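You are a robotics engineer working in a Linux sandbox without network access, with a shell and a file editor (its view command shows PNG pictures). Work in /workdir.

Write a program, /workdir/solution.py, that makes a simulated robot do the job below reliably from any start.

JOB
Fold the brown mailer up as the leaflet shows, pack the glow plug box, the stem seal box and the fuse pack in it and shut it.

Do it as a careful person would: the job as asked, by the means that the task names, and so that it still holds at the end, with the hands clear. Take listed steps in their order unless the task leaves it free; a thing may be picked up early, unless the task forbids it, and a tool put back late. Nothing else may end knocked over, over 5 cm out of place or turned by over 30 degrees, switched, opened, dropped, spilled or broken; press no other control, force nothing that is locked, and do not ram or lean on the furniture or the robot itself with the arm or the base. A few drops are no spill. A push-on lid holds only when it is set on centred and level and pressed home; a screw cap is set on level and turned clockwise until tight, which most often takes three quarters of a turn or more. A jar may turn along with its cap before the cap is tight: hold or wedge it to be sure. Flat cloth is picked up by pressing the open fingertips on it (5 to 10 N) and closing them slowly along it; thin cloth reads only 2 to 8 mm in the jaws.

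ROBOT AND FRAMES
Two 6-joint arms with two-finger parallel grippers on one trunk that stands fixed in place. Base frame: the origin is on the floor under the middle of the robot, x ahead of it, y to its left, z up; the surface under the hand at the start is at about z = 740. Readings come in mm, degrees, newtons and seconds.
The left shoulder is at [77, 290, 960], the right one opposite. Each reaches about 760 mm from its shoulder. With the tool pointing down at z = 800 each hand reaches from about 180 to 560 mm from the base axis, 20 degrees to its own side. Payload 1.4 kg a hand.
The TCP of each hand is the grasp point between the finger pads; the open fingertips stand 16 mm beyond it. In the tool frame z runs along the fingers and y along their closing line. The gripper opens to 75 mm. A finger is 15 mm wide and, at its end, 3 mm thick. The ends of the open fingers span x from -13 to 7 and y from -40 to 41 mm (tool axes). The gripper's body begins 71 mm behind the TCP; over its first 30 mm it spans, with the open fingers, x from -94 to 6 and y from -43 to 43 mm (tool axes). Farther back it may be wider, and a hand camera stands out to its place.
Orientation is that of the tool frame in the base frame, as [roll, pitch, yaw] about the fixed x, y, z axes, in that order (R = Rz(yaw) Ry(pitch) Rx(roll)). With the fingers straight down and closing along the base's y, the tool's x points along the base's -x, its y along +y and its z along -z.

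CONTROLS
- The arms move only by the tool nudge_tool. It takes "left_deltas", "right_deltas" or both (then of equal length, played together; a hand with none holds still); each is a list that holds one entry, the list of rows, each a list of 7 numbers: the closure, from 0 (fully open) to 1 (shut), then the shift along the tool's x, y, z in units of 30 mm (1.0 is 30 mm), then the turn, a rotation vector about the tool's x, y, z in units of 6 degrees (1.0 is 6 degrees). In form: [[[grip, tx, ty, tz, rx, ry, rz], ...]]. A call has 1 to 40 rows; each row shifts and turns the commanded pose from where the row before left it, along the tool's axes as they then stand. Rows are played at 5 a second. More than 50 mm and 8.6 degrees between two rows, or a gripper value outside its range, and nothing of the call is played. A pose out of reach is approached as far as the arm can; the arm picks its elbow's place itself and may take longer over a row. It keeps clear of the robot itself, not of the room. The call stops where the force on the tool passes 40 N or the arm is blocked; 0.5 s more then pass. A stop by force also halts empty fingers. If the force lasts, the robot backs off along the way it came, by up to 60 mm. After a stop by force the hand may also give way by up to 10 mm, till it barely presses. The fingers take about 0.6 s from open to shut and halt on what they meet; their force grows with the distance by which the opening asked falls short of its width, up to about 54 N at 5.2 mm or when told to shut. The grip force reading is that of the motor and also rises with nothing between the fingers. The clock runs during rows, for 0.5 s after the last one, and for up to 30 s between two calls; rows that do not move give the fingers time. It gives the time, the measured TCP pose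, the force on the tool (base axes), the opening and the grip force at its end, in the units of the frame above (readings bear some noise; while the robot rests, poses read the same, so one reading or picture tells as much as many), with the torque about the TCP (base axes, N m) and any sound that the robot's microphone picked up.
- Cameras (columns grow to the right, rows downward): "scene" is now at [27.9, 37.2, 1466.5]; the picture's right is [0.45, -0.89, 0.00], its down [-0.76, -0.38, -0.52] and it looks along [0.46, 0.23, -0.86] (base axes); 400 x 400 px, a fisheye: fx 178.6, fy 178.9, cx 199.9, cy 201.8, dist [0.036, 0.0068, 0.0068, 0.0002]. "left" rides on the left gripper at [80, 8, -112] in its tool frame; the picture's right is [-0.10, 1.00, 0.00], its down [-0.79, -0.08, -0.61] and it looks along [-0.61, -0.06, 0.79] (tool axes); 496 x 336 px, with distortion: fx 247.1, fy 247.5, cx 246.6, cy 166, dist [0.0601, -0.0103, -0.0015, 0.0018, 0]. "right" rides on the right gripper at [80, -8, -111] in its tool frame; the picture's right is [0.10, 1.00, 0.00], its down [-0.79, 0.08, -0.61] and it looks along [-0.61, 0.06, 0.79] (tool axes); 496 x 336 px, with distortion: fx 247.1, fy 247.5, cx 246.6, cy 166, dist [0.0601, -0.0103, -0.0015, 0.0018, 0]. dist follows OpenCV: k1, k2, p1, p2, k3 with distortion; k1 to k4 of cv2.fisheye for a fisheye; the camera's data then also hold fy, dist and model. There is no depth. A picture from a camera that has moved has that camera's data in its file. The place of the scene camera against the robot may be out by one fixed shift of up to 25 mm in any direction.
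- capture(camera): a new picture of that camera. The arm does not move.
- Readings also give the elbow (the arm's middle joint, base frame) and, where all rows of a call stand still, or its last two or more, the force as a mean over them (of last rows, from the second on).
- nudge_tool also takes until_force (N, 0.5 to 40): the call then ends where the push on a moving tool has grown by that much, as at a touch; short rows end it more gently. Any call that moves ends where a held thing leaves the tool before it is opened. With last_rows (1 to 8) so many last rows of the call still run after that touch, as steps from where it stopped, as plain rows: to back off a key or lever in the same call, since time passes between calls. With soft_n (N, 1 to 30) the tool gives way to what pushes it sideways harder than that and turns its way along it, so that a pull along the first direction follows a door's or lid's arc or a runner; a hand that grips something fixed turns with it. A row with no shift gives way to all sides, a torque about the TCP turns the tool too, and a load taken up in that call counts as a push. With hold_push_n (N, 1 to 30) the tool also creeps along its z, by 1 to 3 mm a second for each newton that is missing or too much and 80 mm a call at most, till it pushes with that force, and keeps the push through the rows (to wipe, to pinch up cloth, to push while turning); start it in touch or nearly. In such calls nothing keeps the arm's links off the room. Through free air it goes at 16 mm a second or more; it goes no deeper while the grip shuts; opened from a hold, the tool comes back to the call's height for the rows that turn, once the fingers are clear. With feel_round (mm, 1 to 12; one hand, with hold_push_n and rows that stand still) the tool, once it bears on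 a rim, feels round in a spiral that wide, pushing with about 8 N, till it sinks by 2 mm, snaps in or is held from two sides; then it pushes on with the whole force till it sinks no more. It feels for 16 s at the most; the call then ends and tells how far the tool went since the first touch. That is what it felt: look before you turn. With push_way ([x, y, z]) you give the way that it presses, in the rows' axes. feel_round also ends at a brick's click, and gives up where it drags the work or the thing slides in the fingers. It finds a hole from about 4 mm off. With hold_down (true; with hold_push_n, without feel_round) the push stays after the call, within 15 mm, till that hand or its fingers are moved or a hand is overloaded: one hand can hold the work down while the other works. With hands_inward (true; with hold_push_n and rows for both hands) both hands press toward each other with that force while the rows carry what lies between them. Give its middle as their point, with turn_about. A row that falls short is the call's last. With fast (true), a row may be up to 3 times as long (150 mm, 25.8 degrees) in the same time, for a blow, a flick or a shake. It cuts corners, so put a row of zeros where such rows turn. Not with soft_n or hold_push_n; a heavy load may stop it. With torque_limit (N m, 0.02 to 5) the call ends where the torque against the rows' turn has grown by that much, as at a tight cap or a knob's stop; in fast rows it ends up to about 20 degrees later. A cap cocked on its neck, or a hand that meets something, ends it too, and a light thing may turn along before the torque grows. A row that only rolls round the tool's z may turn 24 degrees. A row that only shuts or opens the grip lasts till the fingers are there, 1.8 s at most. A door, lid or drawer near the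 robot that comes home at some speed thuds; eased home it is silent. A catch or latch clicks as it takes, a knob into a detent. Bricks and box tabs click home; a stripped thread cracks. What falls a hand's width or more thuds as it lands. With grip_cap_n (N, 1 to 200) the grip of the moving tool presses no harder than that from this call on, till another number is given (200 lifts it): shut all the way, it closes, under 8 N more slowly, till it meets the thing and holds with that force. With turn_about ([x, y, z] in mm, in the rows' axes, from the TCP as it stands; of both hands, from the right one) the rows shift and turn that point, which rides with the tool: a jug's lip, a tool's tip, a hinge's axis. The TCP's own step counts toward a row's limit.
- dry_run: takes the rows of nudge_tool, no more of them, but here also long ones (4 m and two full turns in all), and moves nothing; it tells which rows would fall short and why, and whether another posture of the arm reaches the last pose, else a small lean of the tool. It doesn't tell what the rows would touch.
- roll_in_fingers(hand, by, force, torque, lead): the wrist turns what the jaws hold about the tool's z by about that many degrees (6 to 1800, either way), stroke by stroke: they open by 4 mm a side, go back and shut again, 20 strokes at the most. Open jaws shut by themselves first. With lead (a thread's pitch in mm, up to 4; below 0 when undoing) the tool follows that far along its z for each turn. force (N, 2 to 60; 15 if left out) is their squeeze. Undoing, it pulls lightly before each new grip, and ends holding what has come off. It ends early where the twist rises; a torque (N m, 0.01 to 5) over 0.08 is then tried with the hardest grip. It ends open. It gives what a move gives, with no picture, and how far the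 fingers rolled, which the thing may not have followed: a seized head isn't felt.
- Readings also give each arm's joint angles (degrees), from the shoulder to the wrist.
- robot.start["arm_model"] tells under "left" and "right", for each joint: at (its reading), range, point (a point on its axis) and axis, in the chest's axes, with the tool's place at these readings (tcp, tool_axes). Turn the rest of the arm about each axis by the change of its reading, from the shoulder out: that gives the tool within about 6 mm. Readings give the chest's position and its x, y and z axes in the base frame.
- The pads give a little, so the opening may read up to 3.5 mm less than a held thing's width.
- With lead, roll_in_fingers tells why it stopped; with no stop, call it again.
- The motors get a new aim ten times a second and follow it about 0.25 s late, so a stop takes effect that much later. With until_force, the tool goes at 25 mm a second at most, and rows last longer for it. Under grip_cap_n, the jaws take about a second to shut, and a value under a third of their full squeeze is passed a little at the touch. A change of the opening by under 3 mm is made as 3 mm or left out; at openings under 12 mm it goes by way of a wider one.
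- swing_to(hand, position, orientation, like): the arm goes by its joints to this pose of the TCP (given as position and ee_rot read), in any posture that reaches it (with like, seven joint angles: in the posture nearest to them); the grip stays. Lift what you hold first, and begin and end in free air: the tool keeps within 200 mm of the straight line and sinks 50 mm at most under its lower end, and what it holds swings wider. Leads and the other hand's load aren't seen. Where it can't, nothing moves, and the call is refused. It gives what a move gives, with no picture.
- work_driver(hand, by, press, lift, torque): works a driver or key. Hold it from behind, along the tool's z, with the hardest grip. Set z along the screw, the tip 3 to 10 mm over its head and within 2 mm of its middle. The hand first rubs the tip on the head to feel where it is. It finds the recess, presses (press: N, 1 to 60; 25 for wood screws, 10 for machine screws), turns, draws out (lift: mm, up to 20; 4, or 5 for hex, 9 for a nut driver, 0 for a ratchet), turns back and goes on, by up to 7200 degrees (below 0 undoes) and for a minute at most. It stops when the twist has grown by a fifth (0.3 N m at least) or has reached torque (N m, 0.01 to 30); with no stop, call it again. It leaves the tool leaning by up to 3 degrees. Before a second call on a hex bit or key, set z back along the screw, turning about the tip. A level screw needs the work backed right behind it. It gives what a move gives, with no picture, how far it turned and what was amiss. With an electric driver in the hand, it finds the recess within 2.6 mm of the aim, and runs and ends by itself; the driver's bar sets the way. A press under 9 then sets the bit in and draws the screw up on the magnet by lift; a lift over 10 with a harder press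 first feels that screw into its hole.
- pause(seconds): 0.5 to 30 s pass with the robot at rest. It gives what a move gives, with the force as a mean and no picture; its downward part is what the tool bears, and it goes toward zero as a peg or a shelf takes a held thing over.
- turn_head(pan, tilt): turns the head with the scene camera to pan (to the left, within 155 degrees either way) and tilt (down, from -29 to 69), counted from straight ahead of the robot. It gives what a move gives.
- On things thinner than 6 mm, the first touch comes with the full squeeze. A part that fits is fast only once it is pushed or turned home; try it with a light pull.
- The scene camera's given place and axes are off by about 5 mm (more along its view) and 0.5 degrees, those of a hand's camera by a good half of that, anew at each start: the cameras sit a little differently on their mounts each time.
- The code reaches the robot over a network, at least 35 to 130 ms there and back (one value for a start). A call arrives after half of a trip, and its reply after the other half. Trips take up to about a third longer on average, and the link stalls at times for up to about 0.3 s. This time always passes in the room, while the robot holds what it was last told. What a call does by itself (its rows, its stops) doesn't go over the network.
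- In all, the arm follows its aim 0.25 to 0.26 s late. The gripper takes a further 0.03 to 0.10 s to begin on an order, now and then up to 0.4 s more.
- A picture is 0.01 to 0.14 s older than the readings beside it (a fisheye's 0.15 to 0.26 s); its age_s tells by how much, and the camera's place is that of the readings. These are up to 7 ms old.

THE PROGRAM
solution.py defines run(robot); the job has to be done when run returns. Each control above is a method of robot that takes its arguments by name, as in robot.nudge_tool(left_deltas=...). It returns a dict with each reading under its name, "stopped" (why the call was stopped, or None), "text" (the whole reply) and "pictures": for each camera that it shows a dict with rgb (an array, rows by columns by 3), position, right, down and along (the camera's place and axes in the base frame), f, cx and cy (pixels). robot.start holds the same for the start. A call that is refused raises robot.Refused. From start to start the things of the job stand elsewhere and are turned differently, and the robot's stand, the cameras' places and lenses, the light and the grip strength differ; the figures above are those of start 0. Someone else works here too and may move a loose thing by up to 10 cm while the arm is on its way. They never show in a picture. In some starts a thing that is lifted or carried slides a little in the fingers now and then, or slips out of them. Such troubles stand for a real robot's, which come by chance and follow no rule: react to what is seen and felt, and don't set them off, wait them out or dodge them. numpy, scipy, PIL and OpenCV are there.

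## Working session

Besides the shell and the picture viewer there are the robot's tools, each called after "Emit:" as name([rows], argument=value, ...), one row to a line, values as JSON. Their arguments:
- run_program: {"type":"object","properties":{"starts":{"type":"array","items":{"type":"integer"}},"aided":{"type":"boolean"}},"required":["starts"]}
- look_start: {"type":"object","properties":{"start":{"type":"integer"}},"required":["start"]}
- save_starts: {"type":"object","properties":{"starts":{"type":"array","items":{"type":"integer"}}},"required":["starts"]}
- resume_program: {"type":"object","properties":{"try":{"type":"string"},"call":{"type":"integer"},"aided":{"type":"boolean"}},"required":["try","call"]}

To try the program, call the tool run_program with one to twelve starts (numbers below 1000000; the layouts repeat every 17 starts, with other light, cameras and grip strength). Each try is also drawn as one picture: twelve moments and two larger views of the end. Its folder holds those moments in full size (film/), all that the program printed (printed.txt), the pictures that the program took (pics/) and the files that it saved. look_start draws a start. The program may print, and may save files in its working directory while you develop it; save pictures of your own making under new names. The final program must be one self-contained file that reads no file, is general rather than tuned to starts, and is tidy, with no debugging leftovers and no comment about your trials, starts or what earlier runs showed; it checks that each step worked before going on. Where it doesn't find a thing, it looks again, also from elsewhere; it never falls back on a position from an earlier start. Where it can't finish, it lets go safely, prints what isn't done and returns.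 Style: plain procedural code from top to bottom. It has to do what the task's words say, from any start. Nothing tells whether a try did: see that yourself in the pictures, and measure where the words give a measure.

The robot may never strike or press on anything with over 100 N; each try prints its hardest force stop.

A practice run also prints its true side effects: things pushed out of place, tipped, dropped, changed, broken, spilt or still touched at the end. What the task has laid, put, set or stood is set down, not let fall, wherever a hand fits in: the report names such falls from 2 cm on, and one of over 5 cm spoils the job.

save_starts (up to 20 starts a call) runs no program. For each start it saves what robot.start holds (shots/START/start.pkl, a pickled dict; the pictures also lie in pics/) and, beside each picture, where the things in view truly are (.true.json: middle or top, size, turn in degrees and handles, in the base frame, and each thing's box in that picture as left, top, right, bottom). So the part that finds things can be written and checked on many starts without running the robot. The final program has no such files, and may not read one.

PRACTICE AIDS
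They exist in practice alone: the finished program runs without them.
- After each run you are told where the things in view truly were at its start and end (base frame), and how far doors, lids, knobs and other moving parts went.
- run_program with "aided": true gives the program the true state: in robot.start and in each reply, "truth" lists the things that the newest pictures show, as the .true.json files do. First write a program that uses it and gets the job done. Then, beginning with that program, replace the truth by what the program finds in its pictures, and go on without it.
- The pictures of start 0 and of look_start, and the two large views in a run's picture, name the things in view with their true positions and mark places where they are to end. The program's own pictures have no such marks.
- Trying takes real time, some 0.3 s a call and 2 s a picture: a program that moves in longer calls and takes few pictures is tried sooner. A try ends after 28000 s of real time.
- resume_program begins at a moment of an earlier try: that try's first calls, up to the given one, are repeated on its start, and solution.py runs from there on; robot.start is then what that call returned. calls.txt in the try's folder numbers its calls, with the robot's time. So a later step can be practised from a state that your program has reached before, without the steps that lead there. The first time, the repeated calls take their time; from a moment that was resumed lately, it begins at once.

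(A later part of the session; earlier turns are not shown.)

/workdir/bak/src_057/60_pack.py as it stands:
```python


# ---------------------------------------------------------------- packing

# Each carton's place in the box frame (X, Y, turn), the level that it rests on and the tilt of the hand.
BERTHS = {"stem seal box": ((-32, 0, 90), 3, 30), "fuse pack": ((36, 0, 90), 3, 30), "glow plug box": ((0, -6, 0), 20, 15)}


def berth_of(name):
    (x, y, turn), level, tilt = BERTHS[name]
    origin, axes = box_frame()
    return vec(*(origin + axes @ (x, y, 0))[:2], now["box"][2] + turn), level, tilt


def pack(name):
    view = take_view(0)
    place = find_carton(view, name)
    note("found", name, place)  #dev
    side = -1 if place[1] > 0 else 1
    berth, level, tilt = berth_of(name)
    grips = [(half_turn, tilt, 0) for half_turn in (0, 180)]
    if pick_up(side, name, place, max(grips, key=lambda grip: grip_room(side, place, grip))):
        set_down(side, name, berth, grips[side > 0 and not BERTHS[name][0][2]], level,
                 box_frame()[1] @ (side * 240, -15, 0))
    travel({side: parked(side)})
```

```bash
cd /workdir && cat src/25_cartons.py src/30_steps.py src/35_carry.py
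```

```text
# ---------------------------------------------------------------- finding the cartons

THICK = 17.0
# Length, width, and the colour's direction and least full strength in the plane of warmth and purpleness.
CARTONS = {"stem seal box": (85, 54, -104, 0.12), "fuse pack": (76, 46, -35, 0.15), "glow plug box": (115, 42, 45, 0.19)}


def oblong(length, width):
    return mirrored([(length / 2, -width / 2), (length / 2, width / 2)])


def carton_cells(name, place):
    return footprint([oblong(*CARTONS[name][:2])], place)


def carton_corners(name, place, level=0.0):
    """The eight corners of a carton that lies flat at x, y and a turn, so high over the table."""
    corners = np.array([(x, y, z) for z in (0, THICK) for x, y in oblong(*CARTONS[name][:2])])
    return corners @ rot(place[2] * Z).T + (place[0], place[1], TABLE + level)


def carton_colour(picture, name):
    """How much each pixel has a carton's colour, from 0 to 1; which pixels are grey; their brightness."""
    warm, purple, light = colours(picture)
    grey = (np.hypot(warm, purple) < 0.12) & (light > 120)
    warm, purple = warm - np.median(warm[grey]), purple - np.median(purple[grey])
    direction, strength = CARTONS[name][2:]
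    along = warm * cos(direction) + purple * sin(direction)
    return np.clip(1.8 * along / strength - 0.8, 0, 1) * (along > 0.9 * np.hypot(warm, purple)) * (light > 40), grey, light


def fit_carton(view, name, guess, turns, level=0.0):
    """The place near a guess where a carton's outline covers most of its colour and least of the table.

    Returns the place, the share of the outline that this explains, and the share of the colour that it covers.
    """
    picture, camera = view["picture"], true_camera(view, now["calibration"])
    own, grey, light = carton_colour(picture, name)
    corners = project(picture, camera, carton_corners(name, guess, level))
    size = np.ptp(corners, axis=0).max()
    left, top = np.int32(np.maximum(corners.mean(0) - size, 0))
    right, bottom = np.int32(np.maximum(corners.mean(0) + size, 0))
    window = np.s_[top:bottom + 1, left:right + 1]
    if own[window].sum() < 10 or not grey[window].any():
        return guess, 0.0, 0.0
    shade = light[window] / np.median(light[window][grey[window]])
    evidence = own[window] - (1 - own[window]) * np.interp(shade, (0.3, 0.5, 1.15, 1.4), (0, 1, 1, 0))
    zoom = 160 / size
    evidence, own = (cv2.resize(np.float32(image), None, fx=zoom, fy=zoom) for image in (evidence, own[window]))

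    def covered(place):
        pixels = (project(picture, camera, carton_corners(name, place, level)) - (left, top) + 0.5) * zoom - 0.5
        outline = cv2.convexHull(np.int32(np.clip(pixels, -999, 999) * 16))
        return cv2.fillConvexPoly(np.zeros(own.shape, np.uint8), outline, 1, shift=4)

    def gain(place):
        return cv2.sumElems(evidence * covered(place))[0]

    best = max((guess + vec(0, 0, turn) for turn in turns), key=gain)
    best = climb(gain, best, (12, 8, 8, 4, 4, 2, 2, 1, 1, 0.5))
    inside = covered(best)
    return best, gain(best) / max(1, inside.sum()), np.sum(own * inside) / own.sum()


def find_carton(view, name, level=0.0):
    """A carton's place from the patches of its colour within reach on the table; None if none fits."""
    own = on_table(view, carton_colour(view["picture"], name)[0], level + 12)
    patches = cv2.morphologyEx(np.uint8(own > 0.5), cv2.MORPH_CLOSE, np.ones((5, 5)))
    count, labels = cv2.connectedComponents(patches)
    best = (0.3, None)
    for label in range(1, count):
        spots = GROUND[labels == label]
        x, y, _ = spots.mean(0)
        if 0.35 < len(spots) * CELL ** 2 / np.prod(CARTONS[name][:2]) < 2.5 and 160 < x < 800 and abs(y) < 640:
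            place, explained, covered = fit_carton(view, name, vec(x, y, 0), range(0, 180, 12), level)
            note("  cand", name, place, round(explained, 2), round(covered, 2)) if DEV.get("cand") else 0  #dev
            if explained * covered > best[0]:
                best = explained * covered, place
    return best[1]


# ---------------------------------------------------------------- getting ready

WORKPLACE = vec(356, 0, -103)


def in_room(tip, tool, opening):
    """A waypoint given in the robot's base frame."""
    return vec(*tip), tool, opening, np.zeros(3)


def parked(side):
    return in_room((230, 480 * side * -1, 960), aim(-Z, (1, -0.6 * side, 0)), 75)


def turn_head(pan=0, tilt=60):
    now["reading"] = now["robot"].turn_head(pan=pan, tilt=tilt)


def look_around():
    """Views of the table, one after the other: from the head, from the head turned aside, from the hands."""
    yield take_view(0)
    for pan, tilt in [(0, 66), (30, 56), (-30, 56)]:
        turn_head(pan, tilt)
        view = take_view(0)
        turn_head()
        yield view
    for side in HANDS:
        for tip, lean in [((350, -side * 380, 930), -0.12), ((480, -side * 340, 940), 0.15)]:
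            travel({side: in_room(tip, aim((lean, 0, -1), X), 75)})
            view = take_view(side)
            travel({side: parked(side)})
            yield view


def search(find, what):
    for view in look_around():
        found = find(view)
        if found is not None:
            return found
    raise GiveUp(f"the {what} is not to be seen")


def begin(robot):
    now.update(robot=robot, reading=robot.start, arm_model=robot.start["arm_model"],
               chest=vec(*robot.start["chest position"]), calibration=np.zeros(48), doubt=FIRST_DOUBT,
               box=WORKPLACE.copy(), folds={}, goal={}, command={}, clicks=0)
    for side in HANDS:
        take_stock(side)
    turn_head()
    move({side: parked(side) for side in HANDS}, step=45, rest=2)
    now["box"] = search(find_blank, "flat mailer")


def survey_views(side):
    """Pictures of the blank from one hand in many postures."""
    views, flip = [], vec(1, -side, 1)
    for tip, pointing, slant in [
        ((330, 220, 120), (0, 0, -1), (1, -0.8, 0)),
        ((480, 190, 80), (0, 0, -1), (0, -1, 0)),
        ((540, 150, 130), (0.4, -0.6, -0.6), (-0.3, -1, 0)),
        ((430, 170, 100), (0, -0.7, -0.7), (1, 0, 0)),
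        ((330, 130, 100), (0.3, -0.7, -0.6), (1, 0.3, 0)),
        ((300, 100, 70), (0, 0, -1), (1, 0, 0)),
        ((350, 20, 90), (0, -0.2, -1), (0.3, -1, 0)),
        ((430, 20, 70), (0.4, -0.1, -1), (1, 0, 0)),
    ]:
        move({side: in_room(flip * tip + TABLE * Z, aim(flip * pointing, flip * slant), 75)}, step=40, rest=2)
        views.append(take_view(side))
    move({side: parked(side)}, step=45)
    return views


def survey():
    """Calibrate arms and cameras on the flat blank, which has to lie still meanwhile."""
    for _ in range(3):
        views = [locate({})]
        first = now["box"].copy()
        for side in HANDS:
            views += survey_views(side)
        locate({})
        if np.abs(now["box"] - first).max() < 3:
            return calibrate(views)
    raise GiveUp("the flat mailer does not lie still")


# ---------------------------------------------------------------- carrying cartons

GENTLE = 11.0
# Each carton's place in the box frame (X, Y, turn), the level that it rests on and the tilt of the hand.
BERTHS = {"stem seal box": ((-32, 0, 90), 3, 30), "fuse pack": ((36, 0, 90), 3, 30), "glow plug box": ((0, -6, 0), 20, 15)}


def where_is(name):
    return search(lambda view: find_carton(view, name), name)


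def hand_for(place):
    return -1 if place[1] > 0 else 1


def at_carton(place, grip, height, opening, back=0.0):
    """A waypoint with the fingers astride a carton. A grip is a tilt and a lean of the hand."""
    tilt, lean = grip
    heading = rot(place[2] * Z)
    tool = heading @ rot(lean * X) @ rot(-tilt * Y) @ aim(-Z, X)
    return in_room(vec(place[0], place[1], TABLE + height) + heading @ (4 * X) - back * tool[:, 2], tool, opening)


def grip_room(side, place, grip):
    return min(joint_room(side, at_carton(place, grip, height, 0, back)) for height, back in [(5, 0), (15, 70), (110, 40)])


def handier_way(side, place, grip):
    """A carton's place, counted half a turn round if the hand reaches it more easily so."""
    return max((place, place + 180 * Z), key=lambda way: grip_room(side, way, grip))


def holds(side, name):
    return abs(opening_of(side) - CARTONS[name][1]) < 5


def pick_up(side, name, place, grip):
    """Look at a carton from close by, take it by its long sides and lift it. Tells whether it is held."""
    travel({side: at_carton(place, grip, 110, 75, 40)})
    move({side: at_carton(place, grip, 15, 75, 70)}, step=20, rest=2)
    place, explained, covered = fit_carton(take_view(side), name, place, (-10, 0, 10))
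    note("carton", name, place, round(explained, 2), round(covered, 2), (truth(name) or {}).get("centre"), (truth(name) or {}).get("yaw"))  #dev
    if explained > 0.15 and covered > 0.8:
        width, slope = CARTONS[name][1], abs(sin(grip[1]))
        move({side: [at_carton(place, grip, 40, 75, 10), at_carton(place, grip, 15 + 38 * slope, 75)]}, step=12, rest=1)
        bear_down(side, 8, 24)
        level = tip_of(side)[2] - 38 * slope
        if level < 11:
            move({side: at_carton(place, grip, level + 2.5 + width / 2 * slope, width + 10)}, rest=2)
            set_jaws(side, 0, 6, grip_cap_n=GENTLE)
            move({side: shifted(side, 14 * Z)}, step=7, rest=1)
            note("held", opening_of(side), level)  #dev
            if holds(side, name):
                return True
            move({side: shifted(side, -14 * Z)}, step=7)
            set_jaws(side, 75, grip_cap_n=200)
    move({side: shifted(side, 70 * Z)}, step=20)
    return False


def set_down(side, name, place, grip, level, way):
    """Carry the held carton along waypoints to a place and set it down. Tells whether it was held till then."""
    for waypoint in way:
        if holds(side, name):
            move({side: waypoint}, step=20, turn=6, rest=1)
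    held = holds(side, name)
    if held:
        move({side: at_carton(place, grip, level + 18, 0)}, step=12, rest=1)
        bear_down(side, 8, 26)
        note("set", tip_of(side), opening_of(side), truth(name))  #dev
    set_jaws(side, CARTONS[name][1] + 10, 4, grip_cap_n=200)
    move({side: shifted(side, (115 - tip_of(side)[2]) * Z)}, step=20)
    return held


def turning_way(side, place, grip, height):
    """Waypoints that take the held carton level to a place, turning it the way that the wrist allows."""
    tip, tool, _, _ = now["goal"][side]
    last_tip, last_tool, _, _ = at_carton(place, grip, height, 0)
    turn = turn_of(last_tool @ tool.T)[2]
    ways = [[in_room((*(tip + share * (last_tip - tip))[:2], last_tip[2]), rot(share * whole * Z) @ tool, 0)
             for share in (0, 0.25, 0.5, 0.75, 1)] for whole in (turn, turn - np.copysign(360, turn))]
    return max(ways, key=lambda way: min(joint_room(side, waypoint) for waypoint in way))
```

```bash
cd /workdir && cat src/37_room.py src/40_walls.py
```

```text
# ---------------------------------------------------------------- making room and placing the blank

# The strips of the table over which the mailer and the hands pass low: least x, greatest x, half width.
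BUSY = [(230, 560, 280), (340, 430, 375), (230, 700, 185)]


def bare_table(view, cartons):
    """The cells of the table on which nothing stands but the blank and the cartons."""
    warm, purple, light = (on_table(view, channel) for channel in colours(view["picture"]))
    blank = footprint(BLANK, now["box"])
    known = grown(blank, 20) | grown(np.any([carton_cells(*carton) for carton in cartons.items()], 0), 32)
    ring = grown(known, 30) & ~known & (GROUND[..., 0] > 300)
    tint = np.hypot(warm - np.median(warm[ring]), purple - np.median(purple[ring]))
    slope = np.hypot(*np.gradient(cv2.GaussianBlur(np.log(light + 1), (0, 0), 1)))
    smooth = grown(grown(known | (slope < 0.035) & (tint < 0.06), -40), 40)
    patches = cv2.connectedComponents(np.uint8(smooth))[1]
    return patches == np.median(patches[blank])


def plan_route(bare):
    """Places and turns that lead the blank to the workplace, clear of what stands on the table."""
    x, y = GROUND[..., 0], GROUND[..., 1]
    blocked = ~bare & ((x > 330) | (np.abs(y) > 400)) | (x < 150)
    coarse, turns = np.s_[84:140:5, 100:251:5], WORKPLACE[2] + np.arange(0, 360, 10)
    places = GROUND[coarse][..., :2]
    aside = np.linalg.norm(places - WORKPLACE[:2], axis=-1)
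    tolls = np.dstack([1 + aside / 300 + 3000 * share_under(blocked, BLANK, turn, 20)[coarse] for turn in turns])
    costs = np.full(tolls.shape, np.inf)
    costs[(*np.unravel_index(aside.argmin(), aside.shape), 0)] = 0
    for _ in range(80):
        costs = np.minimum(costs, minimum_filter(costs, 3, mode=["nearest", "nearest", "wrap"]) + tolls)

    def cost(cell):
        inside = 0 <= cell[0] < costs.shape[0] and 0 <= cell[1] < costs.shape[1]
        return costs[cell[0], cell[1], cell[2] % len(turns)] if inside else np.inf

    cell = np.int32(np.round(np.r_[np.clip((now["box"][:2] - places[0, 0]) / 20, 0, vec(*aside.shape) - 1),
                                   (now["box"][2] - turns[0]) / 10]))
    cells = [cell]
    while cost(cells[-1]) > 0:
        cells.append(min((cells[-1] + way - 1 for way in np.ndindex(3, 3, 3)), key=cost))
    route = np.array(cells) * (20, 20, 10) + (*places[0, 0], turns[0])
    whole_turns = route[-1, 2] - WORKPLACE[2]
    now["box"][2] -= whole_turns
    return route - whole_turns * Z


def free_spots(name, side, cartons, forbidden):
    """Places on a hand's side where a carton has room round it for the fingers, the handiest first."""
    length, width = CARTONS[name][:2]
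    others = np.any([carton_cells(*carton) for carton in cartons.items() if carton[0] != name], 0)
    spots = []
    for turn in (0, -30, 30, -60, 60, 90):
        free = share_under(forbidden, [oblong(length, width)], turn, 12) < 0.002
        free &= share_under(others, [oblong(length + 50, 150)], turn) < 0.002
        free &= (-side * GROUND[..., 1] > 0) & (np.abs(GROUND[..., 1]) < 480) & (GROUND[..., 0] > 280)
        spots += [vec(x, y, turn) for x, y, _ in GROUND[::5, ::5][free[::5, ::5]]]
    return sorted(spots, key=lambda spot: np.hypot(spot[0] - 470, 1.5 * (abs(spot[1]) - 380)) + abs(spot[2]))


def park(name, cartons, forbidden):
    """Carry a carton to a free spot from which it can be packed. Tells whether there was such a spot."""
    place, side = cartons[name], hand_for(cartons[name])
    rooms = {(tilt, lean): grip_room(side, handier_way(side, place, (tilt, lean)), (tilt, lean))
             for tilt in (-12, 0, 15, 30, 45, 55) for lean in (0, -6, 6, -11, 11)}
    grips = sorted((grip for grip in rooms if rooms[grip] > 3),
                   key=lambda grip: abs(grip[1]) / 2 + abs(grip[0] - 25) / 15 - min(rooms[grip], 16))
    spots = free_spots(name, side, cartons, forbidden)[:200]
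    for grip in grips[:3]:
        for spot in spots:
            if grip_room(side, spot, grip) > 10 and grip_room(side, spot, (BERTHS[name][2], 0)) > 14:
                note("park", name, place, spot, grip, round(rooms[grip]))  #dev
                if pick_up(side, name, handier_way(side, place, grip), grip):
                    set_down(side, name, spot, grip, 0, turning_way(side, spot, grip, 45))
                travel({side: parked(side)})
                return True
    return False


def make_room():
    """Move the cartons that lie in the way or awkward to reach. Returns the blank's route to the workplace."""
    for _ in range(9):
        cartons = {name: where_is(name) for name in CARTONS}
        bare = bare_table(locate({}), cartons)
        route = plan_route(bare)
        busy = grown(np.any([footprint(BLANK, place) for place in [now["box"], *route]], 0), 12)
        for nearest, farthest, half_width in BUSY:
            busy |= (GROUND[..., 0] > nearest) & (GROUND[..., 0] < farthest) & (np.abs(GROUND[..., 1]) < half_width)
        DEV["plan"] = cartons, bare, route, busy  #dev
        for name, place in sorted(cartons.items(), key=lambda carton: -abs(carton[1][1])):
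            side, grip = hand_for(place), (BERTHS[name][2], 0)
            awkward = grip_room(side, handier_way(side, place, grip), grip) < 9
            if (awkward or (busy & carton_cells(name, place)).sum() > 3) and park(name, cartons, busy | ~bare):
                break
        else:
            return route
    raise GiveUp("the cartons could not be moved out of the way")


def drag_spots(middle):
    """For each hand a point in the box frame at which to press on the mailer."""
    if now["folds"]:
        return {side: vec(side * 215, 0, 3) for side in HANDS}
    cells, spots = GROUND[grown(footprint(BLANK, middle), -24)], {}
    for side in HANDS:
        nearest = cells[np.linalg.norm((cells[:, :2] - (385, 0.7 * middle[1] - side * 125)) * (1, 2), axis=1).argmin()]
        spots[side] = vec(*(nearest - middle)[:2], 3) @ rot(middle[2] * Z)
    return spots


def drag_stroke(target):
    """Press a fingertip of each hand on the mailer and slide it to another place and turn."""
    first = now["box"].copy()
    spots = drag_spots((first + target) / 2)

    def pressed(side, box, height, push):
        tip = vec(box[0], box[1], TABLE + height) + rot(box[2] * Z) @ spots[side]
        pointing = (np.interp(tip[0], (400, 520), (0.1, 0.45)), np.interp(side * tip[1], (-50, 100), (0.15, 0.4)) * side, -1)
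        return tip, aim(pointing, X), 0, vec(*push)

    move({side: [pressed(side, first, 60, (0, 0, 0)), pressed(side, first, 10, (0, 0, 0))] for side in HANDS}, step=40)
    stations, heights = [first, first, *np.linspace(first, target, 6)], {side: 0.0 for side in HANDS}
    for a, b in zip(stations, stations[1:]):
        ways = {side: pressed(side, b, 0, Z)[0] - pressed(side, a, 0, Z)[0] for side in HANDS}
        move({side: pressed(side, b, heights[side], 5 * way / (np.linalg.norm(way) + 0.1) - 10 * Z)
              for side, way in ways.items()}, step=8, rest=1)
        for side in HANDS:
            heights[side] -= np.clip((12 + push_of(side)[2]) / 5, -3, 3)
    move({side: [pressed(side, target, 0, (0, 0, -3)), pressed(side, target, 60, (0, 0, 0)), parked(side)]
          for side in HANDS}, step=40, rest=2)
    now["box"] = target.copy()
    locate({})


def slide_mailer(route):
    """Drag the mailer along places and turns, stroke by stroke, till it is at the last of them."""
    def strokes_to(place):
        miss = place - now["box"]
        return max(np.hypot(*miss[:2]) / 115, abs(miss[2]) / 33, 1e-6)

    for _ in range(16):
        miss = route[-1] - now["box"]
        if np.hypot(*miss[:2]) < 12 and abs(miss[2]) < 3:
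            return
        while len(route) > 1 and strokes_to(route[1]) <= max(1, strokes_to(route[0])):
            route = route[1:]
        drag_stroke(now["box"] + (route[0] - now["box"]) / max(1, strokes_to(route[0])))
    raise GiveUp("the mailer could not be slid to where the hands can fold it")


# ---------------------------------------------------------------- front and back wall

FRONT_AT_REST = 74


def finger(point, toward, tool, opening, push=(0, 0, 0)):
    """A waypoint that puts one finger's tip at a point: the finger that lies toward a direction."""
    across = tool[:, 1] * np.sign(tool[:, 1] @ toward)
    return pose(point - across * opening / 2, tool, opening, push)


def leaning(side, lean, slant=Y):
    """Tool axes for fingers that point down and by so many degrees inward from their own side."""
    return aim((-side * sin(lean), 0, -cos(lean)), slant)


def backed_off(side, distance, opening=None):
    """The hand's last waypoint, drawn back along the fingers."""
    tip, tool, last_opening, _ = now["goal"][side]
    return tip - distance * tool[:, 2], tool, last_opening if opening is None else opening, np.zeros(3)


def peel_ear(side, y, lean):
    """Lift a flat ear by friction on its edge while the other hand holds the blank. Tells whether it came up."""
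    out, length, opening, tool = side * X, 57, 30, leaning(side, lean)
    edge, spot, holder = vec(side * 157, y, 0), vec(-side * 10, y, 0), leaning(-side, 20)
    move({side: finger(edge + 8 * out + 45 * Z, out, tool, opening), -side: pose(spot + 45 * Z, holder, 0)})
    move({side: finger(edge + 8 * out + 5 * Z, out, tool, opening), -side: pose(spot + 8 * Z, holder, 0)},
         step=15, rest=1)
    move({side: finger(edge + 8 * out, out, tool, opening), -side: pose(spot + 3 * Z, holder, 0, 3 * out - 17 * Z)},
         step=3, rest=1)
    bear_down(side, 9, 12)
    outer_finger = np.sign(tool[:, 1] @ out) * opening / 2 * Y
    edge[2] = tip_of(side, outer_finger)[2]
    move({side: [finger(edge + 8 * out, out, tool, opening, -3 * Z),
                 finger(edge, out, tool, opening, -10 * out - 3.5 * Z)]}, step=2, rest=1)
    note("edge", edge, tip_of(side, outer_finger))  #dev
    hinge = vec(tip_of(side, outer_finger)[0], y, edge[2]) - length * out
    sweep = [hinge + length * (out * cos(angle) + Z * sin(angle)) for angle in range(0, 49, 4)]
    move({side: [finger(point, out, tool, opening, -10 * out) for point in sweep]}, step=4, rest=2)
    borne = lag_of(side) @ out < 12
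    move({side: [finger(sweep[-1] + 4 * out + 4 * Z, out, tool, opening),
                 finger(sweep[-1] + 35 * out + 10 * Z, out, tool, opening)]}, step=8)
    return borne


def ear_grip(side, wall, wall_angle, ear_angle, skew, slant, radius=30):
    """Fingertip place and tool axes for pinching an ear, at these angles of the wall and the ear."""
    way = 1 if wall == "back" else -1
    axes, shift = panel_frames({wall: wall_angle, (wall + " ear", side): ear_angle})[wall + " ear", side]
    tool = aim(axes @ (-side * cos(skew), -way * sin(skew), 0), axes @ Y * way * slant)
    return axes @ (side * (99.8 + radius), way * 112, 1.5) + shift, tool


def pinch_lifted_ear(side, wall, skew, slant):
    """Slide one finger under an ear that stands ajar and pinch it."""
    out, opening = side * X, 24
    tip, tool = ear_grip(side, wall, 0, 45, skew, slant)
    steep = ear_grip(side, wall, 0, 45, 21, slant)[1]
    under = tool[:, 1] * np.sign(tool[:, 1] @ out)
    move({side: [finger(vec(side * 175, tip[1], 30), out, steep, opening),
                 finger(vec(side * 166, tip[1], 7), out, steep, opening)]}, step=15, turn=6)
    move({side: [finger(vec(side * 140, tip[1], 8), out, steep, opening), pose(tip - 7 * under, steep, opening),
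                 pose(tip - 3 * under, steep, 12), pose(tip, tool, 12)]}, step=6, turn=5)
    set_jaws(side, 0, 4)
    note("moment", now["reading"]["right_moment"] @ box_frame()[1])  #dev
    return has_card(side)


def swing_wall(side, wall, stations, skew, slant, radius=30):
    """Turn a wall by its pinched ear. Each station gives the wall's angle, the ear's and the mailer's place."""
    path = []
    for a, b in zip(stations, stations[1:]):
        for wall_angle, ear_angle, *place in np.linspace(a, b, 5)[1:]:
            now["box"] = vec(*place)
            path.append(pose(*ear_grip(side, wall, wall_angle, ear_angle, skew, slant, radius), 0))
    move({side: path}, step=12, turn=4, rest=2)
    now["folds"].update({wall: wall_angle - 6, (wall + " ear", side): ear_angle})


def withdraw(side, by):
    """Move a hand clear of the mailer, then to its parking place."""
    move({side: shifted(side, by)}, step=20)
    travel({side: parked(side)})


def let_go(side):
    move({side: backed_off(side, 0, 36)}, rest=3)
    move({side: shifted(side, (side * 60, 0, 10))}, step=20)
    withdraw(side, (side * 40, -30, 50))


def take_flat_ear(wall, place, skew, slant):
    """Slide the mailer to a place, peel a wall's right ear off the table and pinch it."""
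    for lean in (10, 13, 8, 11, 15):
        slide_mailer([place])
        if peel_ear(1, 97 if wall == "back" else -97, lean) and pinch_lifted_ear(1, wall, skew, slant):
            withdraw(-1, (-45, 0, 70))
            return
        note("RETRY peel")  #dev
        set_jaws(1, 30)
        withdraw(1, (50, 0, 40))
        withdraw(-1, (-45, 0, 70))
        locate({})
    raise GiveUp(f"the {wall} wall could not be lifted")


def hand_over_back_wall():
    """Take the half raised back wall by its left ear too, and let go of the right one."""
    for _ in range(3):
        measure([take_view(0)], {"back": 10, ("back ear", 1): 10})
        tip, tool = ear_grip(-1, "back", now["folds"]["back"], 0, 52, -1, 24)
        travel({-1: pose(tip + vec(-90, 0, 40), tool, 40)})
        measure([take_view(0), take_view(-1)], {"back": 5, ("back ear", 1): 5}, (5, 5, 2), (12, 8, 5, 4, 3))
        tip, tool = ear_grip(-1, "back", now["folds"]["back"], 0, 52, -1, 24)
        move({-1: [pose(tip - 55 * X, tool, 40), pose(tip, tool, 40)]}, step=12, rest=1)
        set_jaws(-1, 0, 4)
        if has_card(-1):
            set_jaws(1, 36)
            move({1: backed_off(1, 60)}, step=20)
            travel({1: parked(1)})
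            return
        note("RETRY handover")  #dev
        let_go(-1)
    raise GiveUp("the back wall could not be handed over")


def fold_back_wall():
    """Raise the back wall and hold it overbent for a while, so that it stays nearly upright."""
    take_flat_ear("back", WORKPLACE, 21, 1)
    first, middle, last = now["box"].copy(), vec(370, 0, -87), vec(400, 0, -86)
    swing_wall(1, "back", [(0, 45, *first), (40, 42, *(first + middle) / 2), (78, 38, *middle)], 21, 1)
    hand_over_back_wall()
    first = now["box"].copy()
    swing_wall(-1, "back", [(now["folds"]["back"], 0, *first), (105, 0, *(first + last) / 2), (136, 0, *last)], 52, -1, 24)
    wait(20)
    swing_wall(-1, "back", [(136, 0, *last), (105, 0, *last), (82, 0, *last)], 52, -1, 24)
    let_go(-1)
    locate({"back": 10, ("back ear", 1): 15})


def fold_front_wall():
    """Raise the front wall in the same way."""
    take_flat_ear("front", vec(470, 0, -79), 39, -1)
    first, last = now["box"].copy(), vec(370, 0, -90)
    swing_wall(1, "front", [(0, 45, *first), (30, 36, *first), (65, 14, *(first + last) / 2), (100, 0, *last),
                            (131, -6, *last)], 39, -1)
    wait(20)
    swing_wall(1, "front", [(131, -6, *last), (105, 0, *last), (80, 3, *last)], 39, -1)
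    let_go(1)
    now["folds"]["front"] = FRONT_AT_REST
    locate({"back": 5})
```

```bash
cd /workdir && cat src/50_sides.py src/60_pack.py src/70_lid.py
```

```text
# ---------------------------------------------------------------- ears and side walls

def front_grip(side, angle, along, lean, clear=0.0):
    """Fingertip place and tool axes for pinching the front wall's top edge on one side of its middle."""
    axes, shift = panel_frames({"front": angle})["front"]
    tool = aim(axes @ (-side * sin(lean), cos(lean), 0), -side * X)
    return axes @ (side * along, -114, 1.5) + shift - clear * tool[:, 2], tool


def release_front(side):
    move({side: backed_off(side, 0, 46)}, rest=3)
    move({side: backed_off(side, 50)}, step=15)
    withdraw(side, (side * 60, 0, 60))
    if ("inner", 1) not in now["folds"]:
        now["folds"]["front"] = FRONT_AT_REST


def hold_front(side, along=70, lean=28):
    """Pinch the front wall and set it upright. That holds the whole mailer."""
    for off in (0, -12, 10):
        angle = now["folds"]["front"] + off
        tip, tool = front_grip(side, angle, along, lean, 45)
        travel({side: pose(tip + vec(side * 80, 0, 70), tool, 50)})
        move({side: [pose(tip, tool, 50), pose(*front_grip(side, angle, along, lean), 50)]}, step=12, rest=1)
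        set_jaws(side, 0, 4)
        if has_card(side):
            move({side: pose(*front_grip(side, 90, along, lean), 0)}, turn=4, rest=1)
            now["folds"]["front"] = 88
            return
        note("RETRY hold")  #dev
        release_front(side)
        locate({"back": 5})
    raise GiveUp("the front wall could not be held")


def ear_pusher(side, wall, angle, wall_angle):
    """A waypoint with the shut fingers against the outside of an ear that stands at this angle."""
    way = 1 if wall == "back" else -1
    tip = on_panel((wall + " ear", side), (side * 145, way * 91.5, -4.5), {wall: wall_angle, (wall + " ear", side): angle})
    if wall == "front":
        return pose(tip, leaning(side, 36, -side * X), 0)
    swing = np.interp(angle, (20, 90, 150), (4, 30, 46))
    tail = cos(swing) * side * X - sin(swing) * Y
    return pose(tip, aim(-sin(47) * tail - cos(47) * Z, cos(swing) * Y + sin(swing) * side * X), 0)


def fold_ear(side, wall):
    """Sweep an ear inward, far enough that it springs back to square."""
    upright = now["folds"][wall]
    start = ear_pusher(side, wall, -24 if wall == "front" else -34, upright)
    travel({side: beside(start, (side * 110, -10, 70))})
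    move({side: [beside(start, (side * 45, 0, 10)), start]}, step=20)
    move({side: [ear_pusher(side, wall, angle, upright) for angle in range(-10, 100, 12)]}, step=6, rest=1)
    yielded = upright if wall == "front" else upright - 8
    move({side: [ear_pusher(side, wall, angle, yielded) for angle in range(114, 175, 12)]}, step=6, rest=3)
    move({side: [ear_pusher(side, wall, angle, upright) for angle in range(150, 50, -15)]}, step=10)
    now["folds"][wall + " ear", side] = 84
    withdraw(side, (side * 80, 0, 50))


def side_tool(side, lean):
    """Tool axes that shut across a side wall, lean out to that side, and keep clear of the lid."""
    axes = rot(-side * lean * -Y) @ rot(22 * X)
    return aim(axes @ -Z, axes @ Y)


def inner_wall_point(side, outer, curl, depth=44):
    """A point on the outside of the inner side wall, when the side is raised and curled so far."""
    return on_panel(("inner", side), (side * (183 + depth), -8, 0),
                    {("outer", side): outer, ("top", side): curl / 2, ("inner", side): curl / 2})


def scoop_side(side):
    """Tilt the mailer by the held front wall and get a finger under the side that hangs free."""
    low, held = side_tool(side, 58), now["goal"][-side]
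    tilted = held[0] + 15 * Z, rot(box_frame()[1] @ (-5 * side * Y)) @ held[1], *held[2:]
    travel({side: pose((side * 290, -8, 90), low, 0)})
    move({side: pose((side * 275, -8, 16), low, 0), -side: tilted}, step=20, rest=2)
    move({side: pose((side * 225, -8, 16), low, 0)}, step=12)
    move({side: pose(inner_wall_point(side, 15, 10), low, 0), -side: held}, step=8)


def raise_side(side):
    """Bend a side up to the ears, so that it stays half raised."""
    path = [pose(inner_wall_point(side, outer, 10), side_tool(side, lean), 0)
            for outer, lean in [(30, 58), (45, 56), (60, 54), (75, 52), (90, 52)]]
    move({side: path + path[-2::-1]}, step=10)
    now["folds"]["outer", side] = 45
    move({side: shifted(side, (side * 50, 0, 0))}, step=20)
    withdraw(side, (side * 20, 0, 70))


def ear_clamp(side, back, height=0.0, push=(0, 0, 0), roll=0.0):
    """A waypoint with the open fingers' slanted sides across the top edges of both ears of a side."""
    tool = rot(-roll * X) @ aim((-side * cos(40), 0, -sin(40)), -Z)
    edge = on_panel(("back ear", side), (side * 123, 130.7, 1.5), {"back": back, ("back ear", side): 88})
    return pose(edge - rot(-roll * X) @ (40 * Y) + height * Z + tool @ (18, 0, 18), tool, 75, push)


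def clamp_ears(side):
    """Draw the back wall upright by its ear and keep both walls so by pressing on their ears."""
    back = now["folds"]["back"]
    above = ear_clamp(side, back, 30, roll=4)
    travel({side: beside(above, (side * 90, -20, 50))})
    move({side: [above, ear_clamp(side, back, 8, roll=4)]}, step=15, rest=1)
    move({side: ear_clamp(side, back, 0, (0, -6, -11), 4)}, step=3, rest=1)
    move({side: [ear_clamp(side, angle, 0, (0, -4, -12), 4) for angle in np.linspace(back, 94, 6)]}, step=4, rest=1)
    wanted, angle = tip_of(side)[1] + 11, 87
    for _ in range(5):
        move({side: ear_clamp(side, angle, 0, -12 * Z, 4)}, step=3, rest=1)
        short = wanted - tip_of(side)[1]
        if short < 1:
            break
        angle -= short / 1.5
    move({side: ear_clamp(side, angle, 0, -12 * Z)}, step=3, rest=1)
    now["folds"]["back"] = 88


def cupped(side, curl, height, push):
    """A waypoint with one fingertip on the curled inner wall and the other against the outer wall."""
    inner, outer = inner_wall_point(side, 90, curl, 42), vec(side * 104.5, -8, height)
    span = inner - outer
    lean = np.degrees(np.arctan2(span[2], abs(span[0])))
    return pose((inner + outer) / 2, side_tool(side, lean), np.linalg.norm(span), -side * push * X)


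def roll_side(side):
    """With a finger under a side, raise it, roll its inner half over the ears and press the tabs home."""
    path = [finger(inner_wall_point(side, outer, curl), -side * X, side_tool(side, lean), opening)
            for outer, curl, lean, opening in [(25, 17, 58, 0), (40, 24, 58, 0), (55, 30, 55, 0), (70, 30, 52, 15),
                                               (85, 30, 52, 35), (90, 45, 52, 55)]]
    move({side: path}, step=8, rest=1)
    path = [cupped(side, curl, height, 2) for curl, height in
            [(60, 55), (75, 52), (90, 50), (105, 47), (120, 43), (135, 38), (150, 33)]]
    move({side: path}, step=4, rest=1)
    now["folds"].update({("outer", side): 90, ("top", side): 90, ("inner", side): 90})


def pinch_under_palm(side, force, opening):
    """With the fingers astride a side, bear on its top and pinch it once."""
    bear_down(side, force)
    set_jaws(side, opening, 4)
    set_jaws(side, 15, 2)


def seat_tabs(side):
    """Squeeze a rolled side flat, bear on its top with the palm and pinch it till its tabs click home."""
    level, palm, middle, heard = side_tool(side, -2), rot(35 * X) @ aim(-Z, Y), side * 99.7, now["clicks"]
    move({side: [pose((side * 86, -8, 26), level, 36), pose((side * 85, -8, 12), level, 39)]}, step=4, rest=1)
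    move({side: [pose((side * (105 - opening / 2), -8, 12), level, opening) for opening in (33, 27, 21, 15)]}, step=2)
    move({side: pose((middle, -8, 12), level, 0)}, step=3, rest=4)
    now["box"][:2] += box_frame()[1][:2, 0] * (tip_of(side)[0] - middle)
    move({side: pose((middle, -8, 12), level, 22)}, rest=2)
    move({side: [pose((middle, -4, 24), level, 22), pose((middle, 18, 28), palm, 22), pose((middle, 18, 18), palm, 15)]},
         step=6, turn=4, rest=1)
    for force, opening in [(force, opening) for force in (9, 13, 9, 17) for opening in (8, 9, 6, 0)]:
        pinch_under_palm(side, force, opening)
        if now["clicks"] > heard:
            break
    for _ in range(2):
        pinch_under_palm(side, 18, 0)
    move({side: pose((middle, 18, 24), palm, 30)}, step=5, rest=1)
    move({side: backed_off(side, 75)}, step=15)
    withdraw(side, (side * 80, 0, 30))
    return now["clicks"] > heard


def fold_ears(side):
    hold_front(-side)
    fold_ear(side, "front")
    measure([take_view(0)], {"back": 10})
    fold_ear(side, "back")


def fold_sides():
    fold_ears(-1)
    release_front(1)
    locate({"back": 10})
    fold_ears(1)
    scoop_side(1)
    raise_side(1)
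    release_front(-1)
    locate({"back": 10, ("outer", 1): 10})
    need("ears", Lfe=(75, 105), Lbe=(75, 105), Rfe=(75, 105), Rbe=(75, 105))  #dev
def fold_sides2():  #dev
    hold_front(1, 50, 15)
    clamp_ears(-1)
    release_front(1)
    low = side_tool(1, 58)
    travel({1: pose((290, -8, 90), low, 0)})
    move({1: [pose((280, -8, 28), low, 0), pose((225, -8, 28), low, 0)]}, step=15)
    roll_side(1)
    seat_tabs(1)
    move({-1: shifted(-1, (-12, -8, 24))}, step=10)
    withdraw(-1, (-80, -15, 40))
    locate({"back": 5})
    need("first side", Ri=(85, 95), Ro=(87, 93))  #dev
def fold_sides3():  #dev
    hold_front(1, 58, 22)
    scoop_side(-1)
    roll_side(-1)
    seat_tabs(-1)
    release_front(1)
    locate({"back": 5})


# ---------------------------------------------------------------- packing

def berth_of(name, side):
    """A carton's place in the mailer, turned so that the wrist stays on its own side."""
    x, y, turn = BERTHS[name][0]
    origin, axes = box_frame()
    return vec(*(origin + axes @ (x, y, 0))[:2], now["box"][2] + (turn or 90 + 90 * side))


def pack(name):
    _, level, tilt = BERTHS[name]
    for _ in range(5):
        place, grip = where_is(name), (tilt, 0)
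        side = hand_for(place)
        berth = berth_of(name, side)
        outside = berth + box_frame()[1] @ (side * 240, -15, 0)
        done = pick_up(side, name, handier_way(side, place, grip), grip)
        if done:
            way = turning_way(side, outside, grip, 45) + [at_carton(stop, grip, 105, 0) for stop in (outside, berth)]
            done = set_down(side, name, berth, grip, level, way)
            move({side: at_carton(outside, grip, 130, 75)}, step=25)
        travel({side: parked(side)})
        if done:
            return
    raise GiveUp(f"the {name} could not be put in")


# ---------------------------------------------------------------- wings, tuck flap and lid

def lid_tool(side, lid):
    """Tool axes that shut across the lid and reach it from one side and from its free end."""
    axes = panel_frames({**now["folds"], "lid": lid})["lid"][0]
    return aim(axes @ (-side * cos(34), -sin(34), 0), axes @ -Y)


def lid_grip(side, lid, across, opening, clear=0.0):
    """A waypoint with the fingers astride the lid, so far from its middle line."""
    tool = lid_tool(side, lid)
    return pose(on_panel("lid", (side * across, 214, 2), {**now["folds"], "lid": lid}) - clear * tool[:, 2], tool, opening)


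def wing_pusher(side, lid, angle, opening=60):
    """A waypoint with the front finger against the outside of a wing that stands at this angle."""
    folds = {**now["folds"], "lid": lid, ("wing", side): angle}
    point = on_panel(("wing", side), (side * 127, 214, -3), folds)
    tool = rot(-side * np.interp(angle, (0, 100), (9, 0)) * Z) @ lid_tool(side, lid)
    return finger(point, panel_frames(folds)["lid"][0] @ Z, tool, opening)


def pinch_lid(side, lid):
    """Hold the upright lid, and with it the mailer, from over a wing that is still flat."""
    travel({side: lid_grip(side, lid, 170, 50, 60)})
    move({side: [lid_grip(side, lid, 110, 50, 30), lid_grip(side, lid, 76, 50)]}, step=15, rest=1)
    set_jaws(side, 0, 4)
    now["folds"]["lid"] = lid
    return opening_of(side) > 1


def sweep_wing(side, lid, last):
    """From behind a flat wing, sweep it forward and round."""
    start = wing_pusher(side, lid, -32)
    travel({side: beside(start, (side * 90, 0, 40))})
    move({side: start}, step=20)
    move({side: [wing_pusher(side, lid, angle) for angle in np.linspace(-10, last, 10)]}, step=6, rest=1)
    now["folds"]["wing", side] = last


def tuck_pusher(side, lid, tuck, depth=45, clear=0.0):
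    """A waypoint with the shut fingers against the outside of the tuck flap."""
    point = on_panel("tuck", (side * 30, 254 + depth, -4 - clear), {**now["folds"], "lid": lid, "tuck": tuck})
    forward = np.interp(lid + tuck, (70, 160), (15, 48))
    return pose(point, aim((-side * 0.5, sin(forward), -cos(forward)), -side * X), 0)


def lid_presser(side, lid, clear=0.0):
    """A waypoint with the shut fingers on top of the lid, near its front edge."""
    point = on_panel("lid", (side * 15, 232, -3 - clear), {**now["folds"], "lid": lid})
    return pose(point, aim((-side * 0.5, sin(15), -cos(15)), -side * X), 0)


def fold_wings(lead):
    """Fold both wings and bring the lid down till they are between the side walls. One hand keeps hold of it."""
    free, lid = -lead, 7
    now["folds"]["back"] = 90
    pinch_lid(free, lid)
    sweep_wing(lead, lid, 130)
    move({lead: [lid_grip(lead, lid, 63, opening) for opening in (52, 44, 36, 28, 20)]})
    set_jaws(lead, 0, 4)
    now["folds"]["wing", lead] = 178
    set_jaws(free, 50)
    move({free: [lid_grip(free, lid, 110, 50, 30), lid_grip(free, lid, 170, 50, 40)]}, step=15)
    sweep_wing(free, lid, 112)
    lids = np.linspace(lid, 48, 9)
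    move({lead: [lid_grip(lead, angle, 63, 0) for angle in lids], free: [wing_pusher(free, angle, 112) for angle in lids]},
         step=6, turn=4, rest=1)
    now["folds"].update({"lid": 48, ("wing", free): 90})
    move({free: shifted(free, (free * 45, 0, 5))}, step=8)
    move({free: shifted(free, (free * 60, 0, 40))}, step=20)


def tuck_in(lead):
    """Bend the tuck flap down and lower the lid till the flap is inside the front wall."""
    free = -lead
    above = tuck_pusher(free, 48, 0, clear=30)
    travel({free: beside(above, (free * 110, 0, 20))})
    move({free: above}, step=20)
    move({free: [tuck_pusher(free, 48, tuck) for tuck in range(0, 146, 12)]}, step=6, turn=5, rest=1)
    stations = [(52, 146, 47), (56, 146, 47), (60, 144, 47), (64, 140, 46), (68, 134, 43)]
    for station in stations:
        move({lead: lid_grip(lead, station[0], 63, 0), free: tuck_pusher(free, *station)}, step=4, rest=1)
    now["folds"].update(lid=68, tuck=104)
    move({free: [tuck_pusher(free, 68, 115, 32), tuck_pusher(free, 68, 100, 22, 15)]}, step=5)


def press_lid(lead):
    """Take the lid over from the hand that leads it and press it home."""
    free = -lead
    move({free: [shifted(free, 55 * Z), lid_presser(free, 68, 20), lid_presser(free, 68, 1)]}, step=10, rest=1)
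    mark("tucked")  #dev
    set_jaws(lead, 20)
    move({lead: [lid_grip(lead, 68, 100, 20), lid_grip(lead, 68, 125, 20, 20)]}, step=6, rest=1)
    now["folds"]["wing", lead] = 90
    withdraw(lead, (lead * 60, 0, 40))
    move({free: [lid_presser(free, lid) for lid in range(70, 91, 5)]}, step=4, rest=1)
    bear_down(free, 12, 12)
    set_jaws(free, 0)
    move({free: shifted(free, 40 * Z)}, step=5, rest=2)
    now["folds"].update(lid=90, tuck=90)
    withdraw(free, (free * 80, 0, 30))
```

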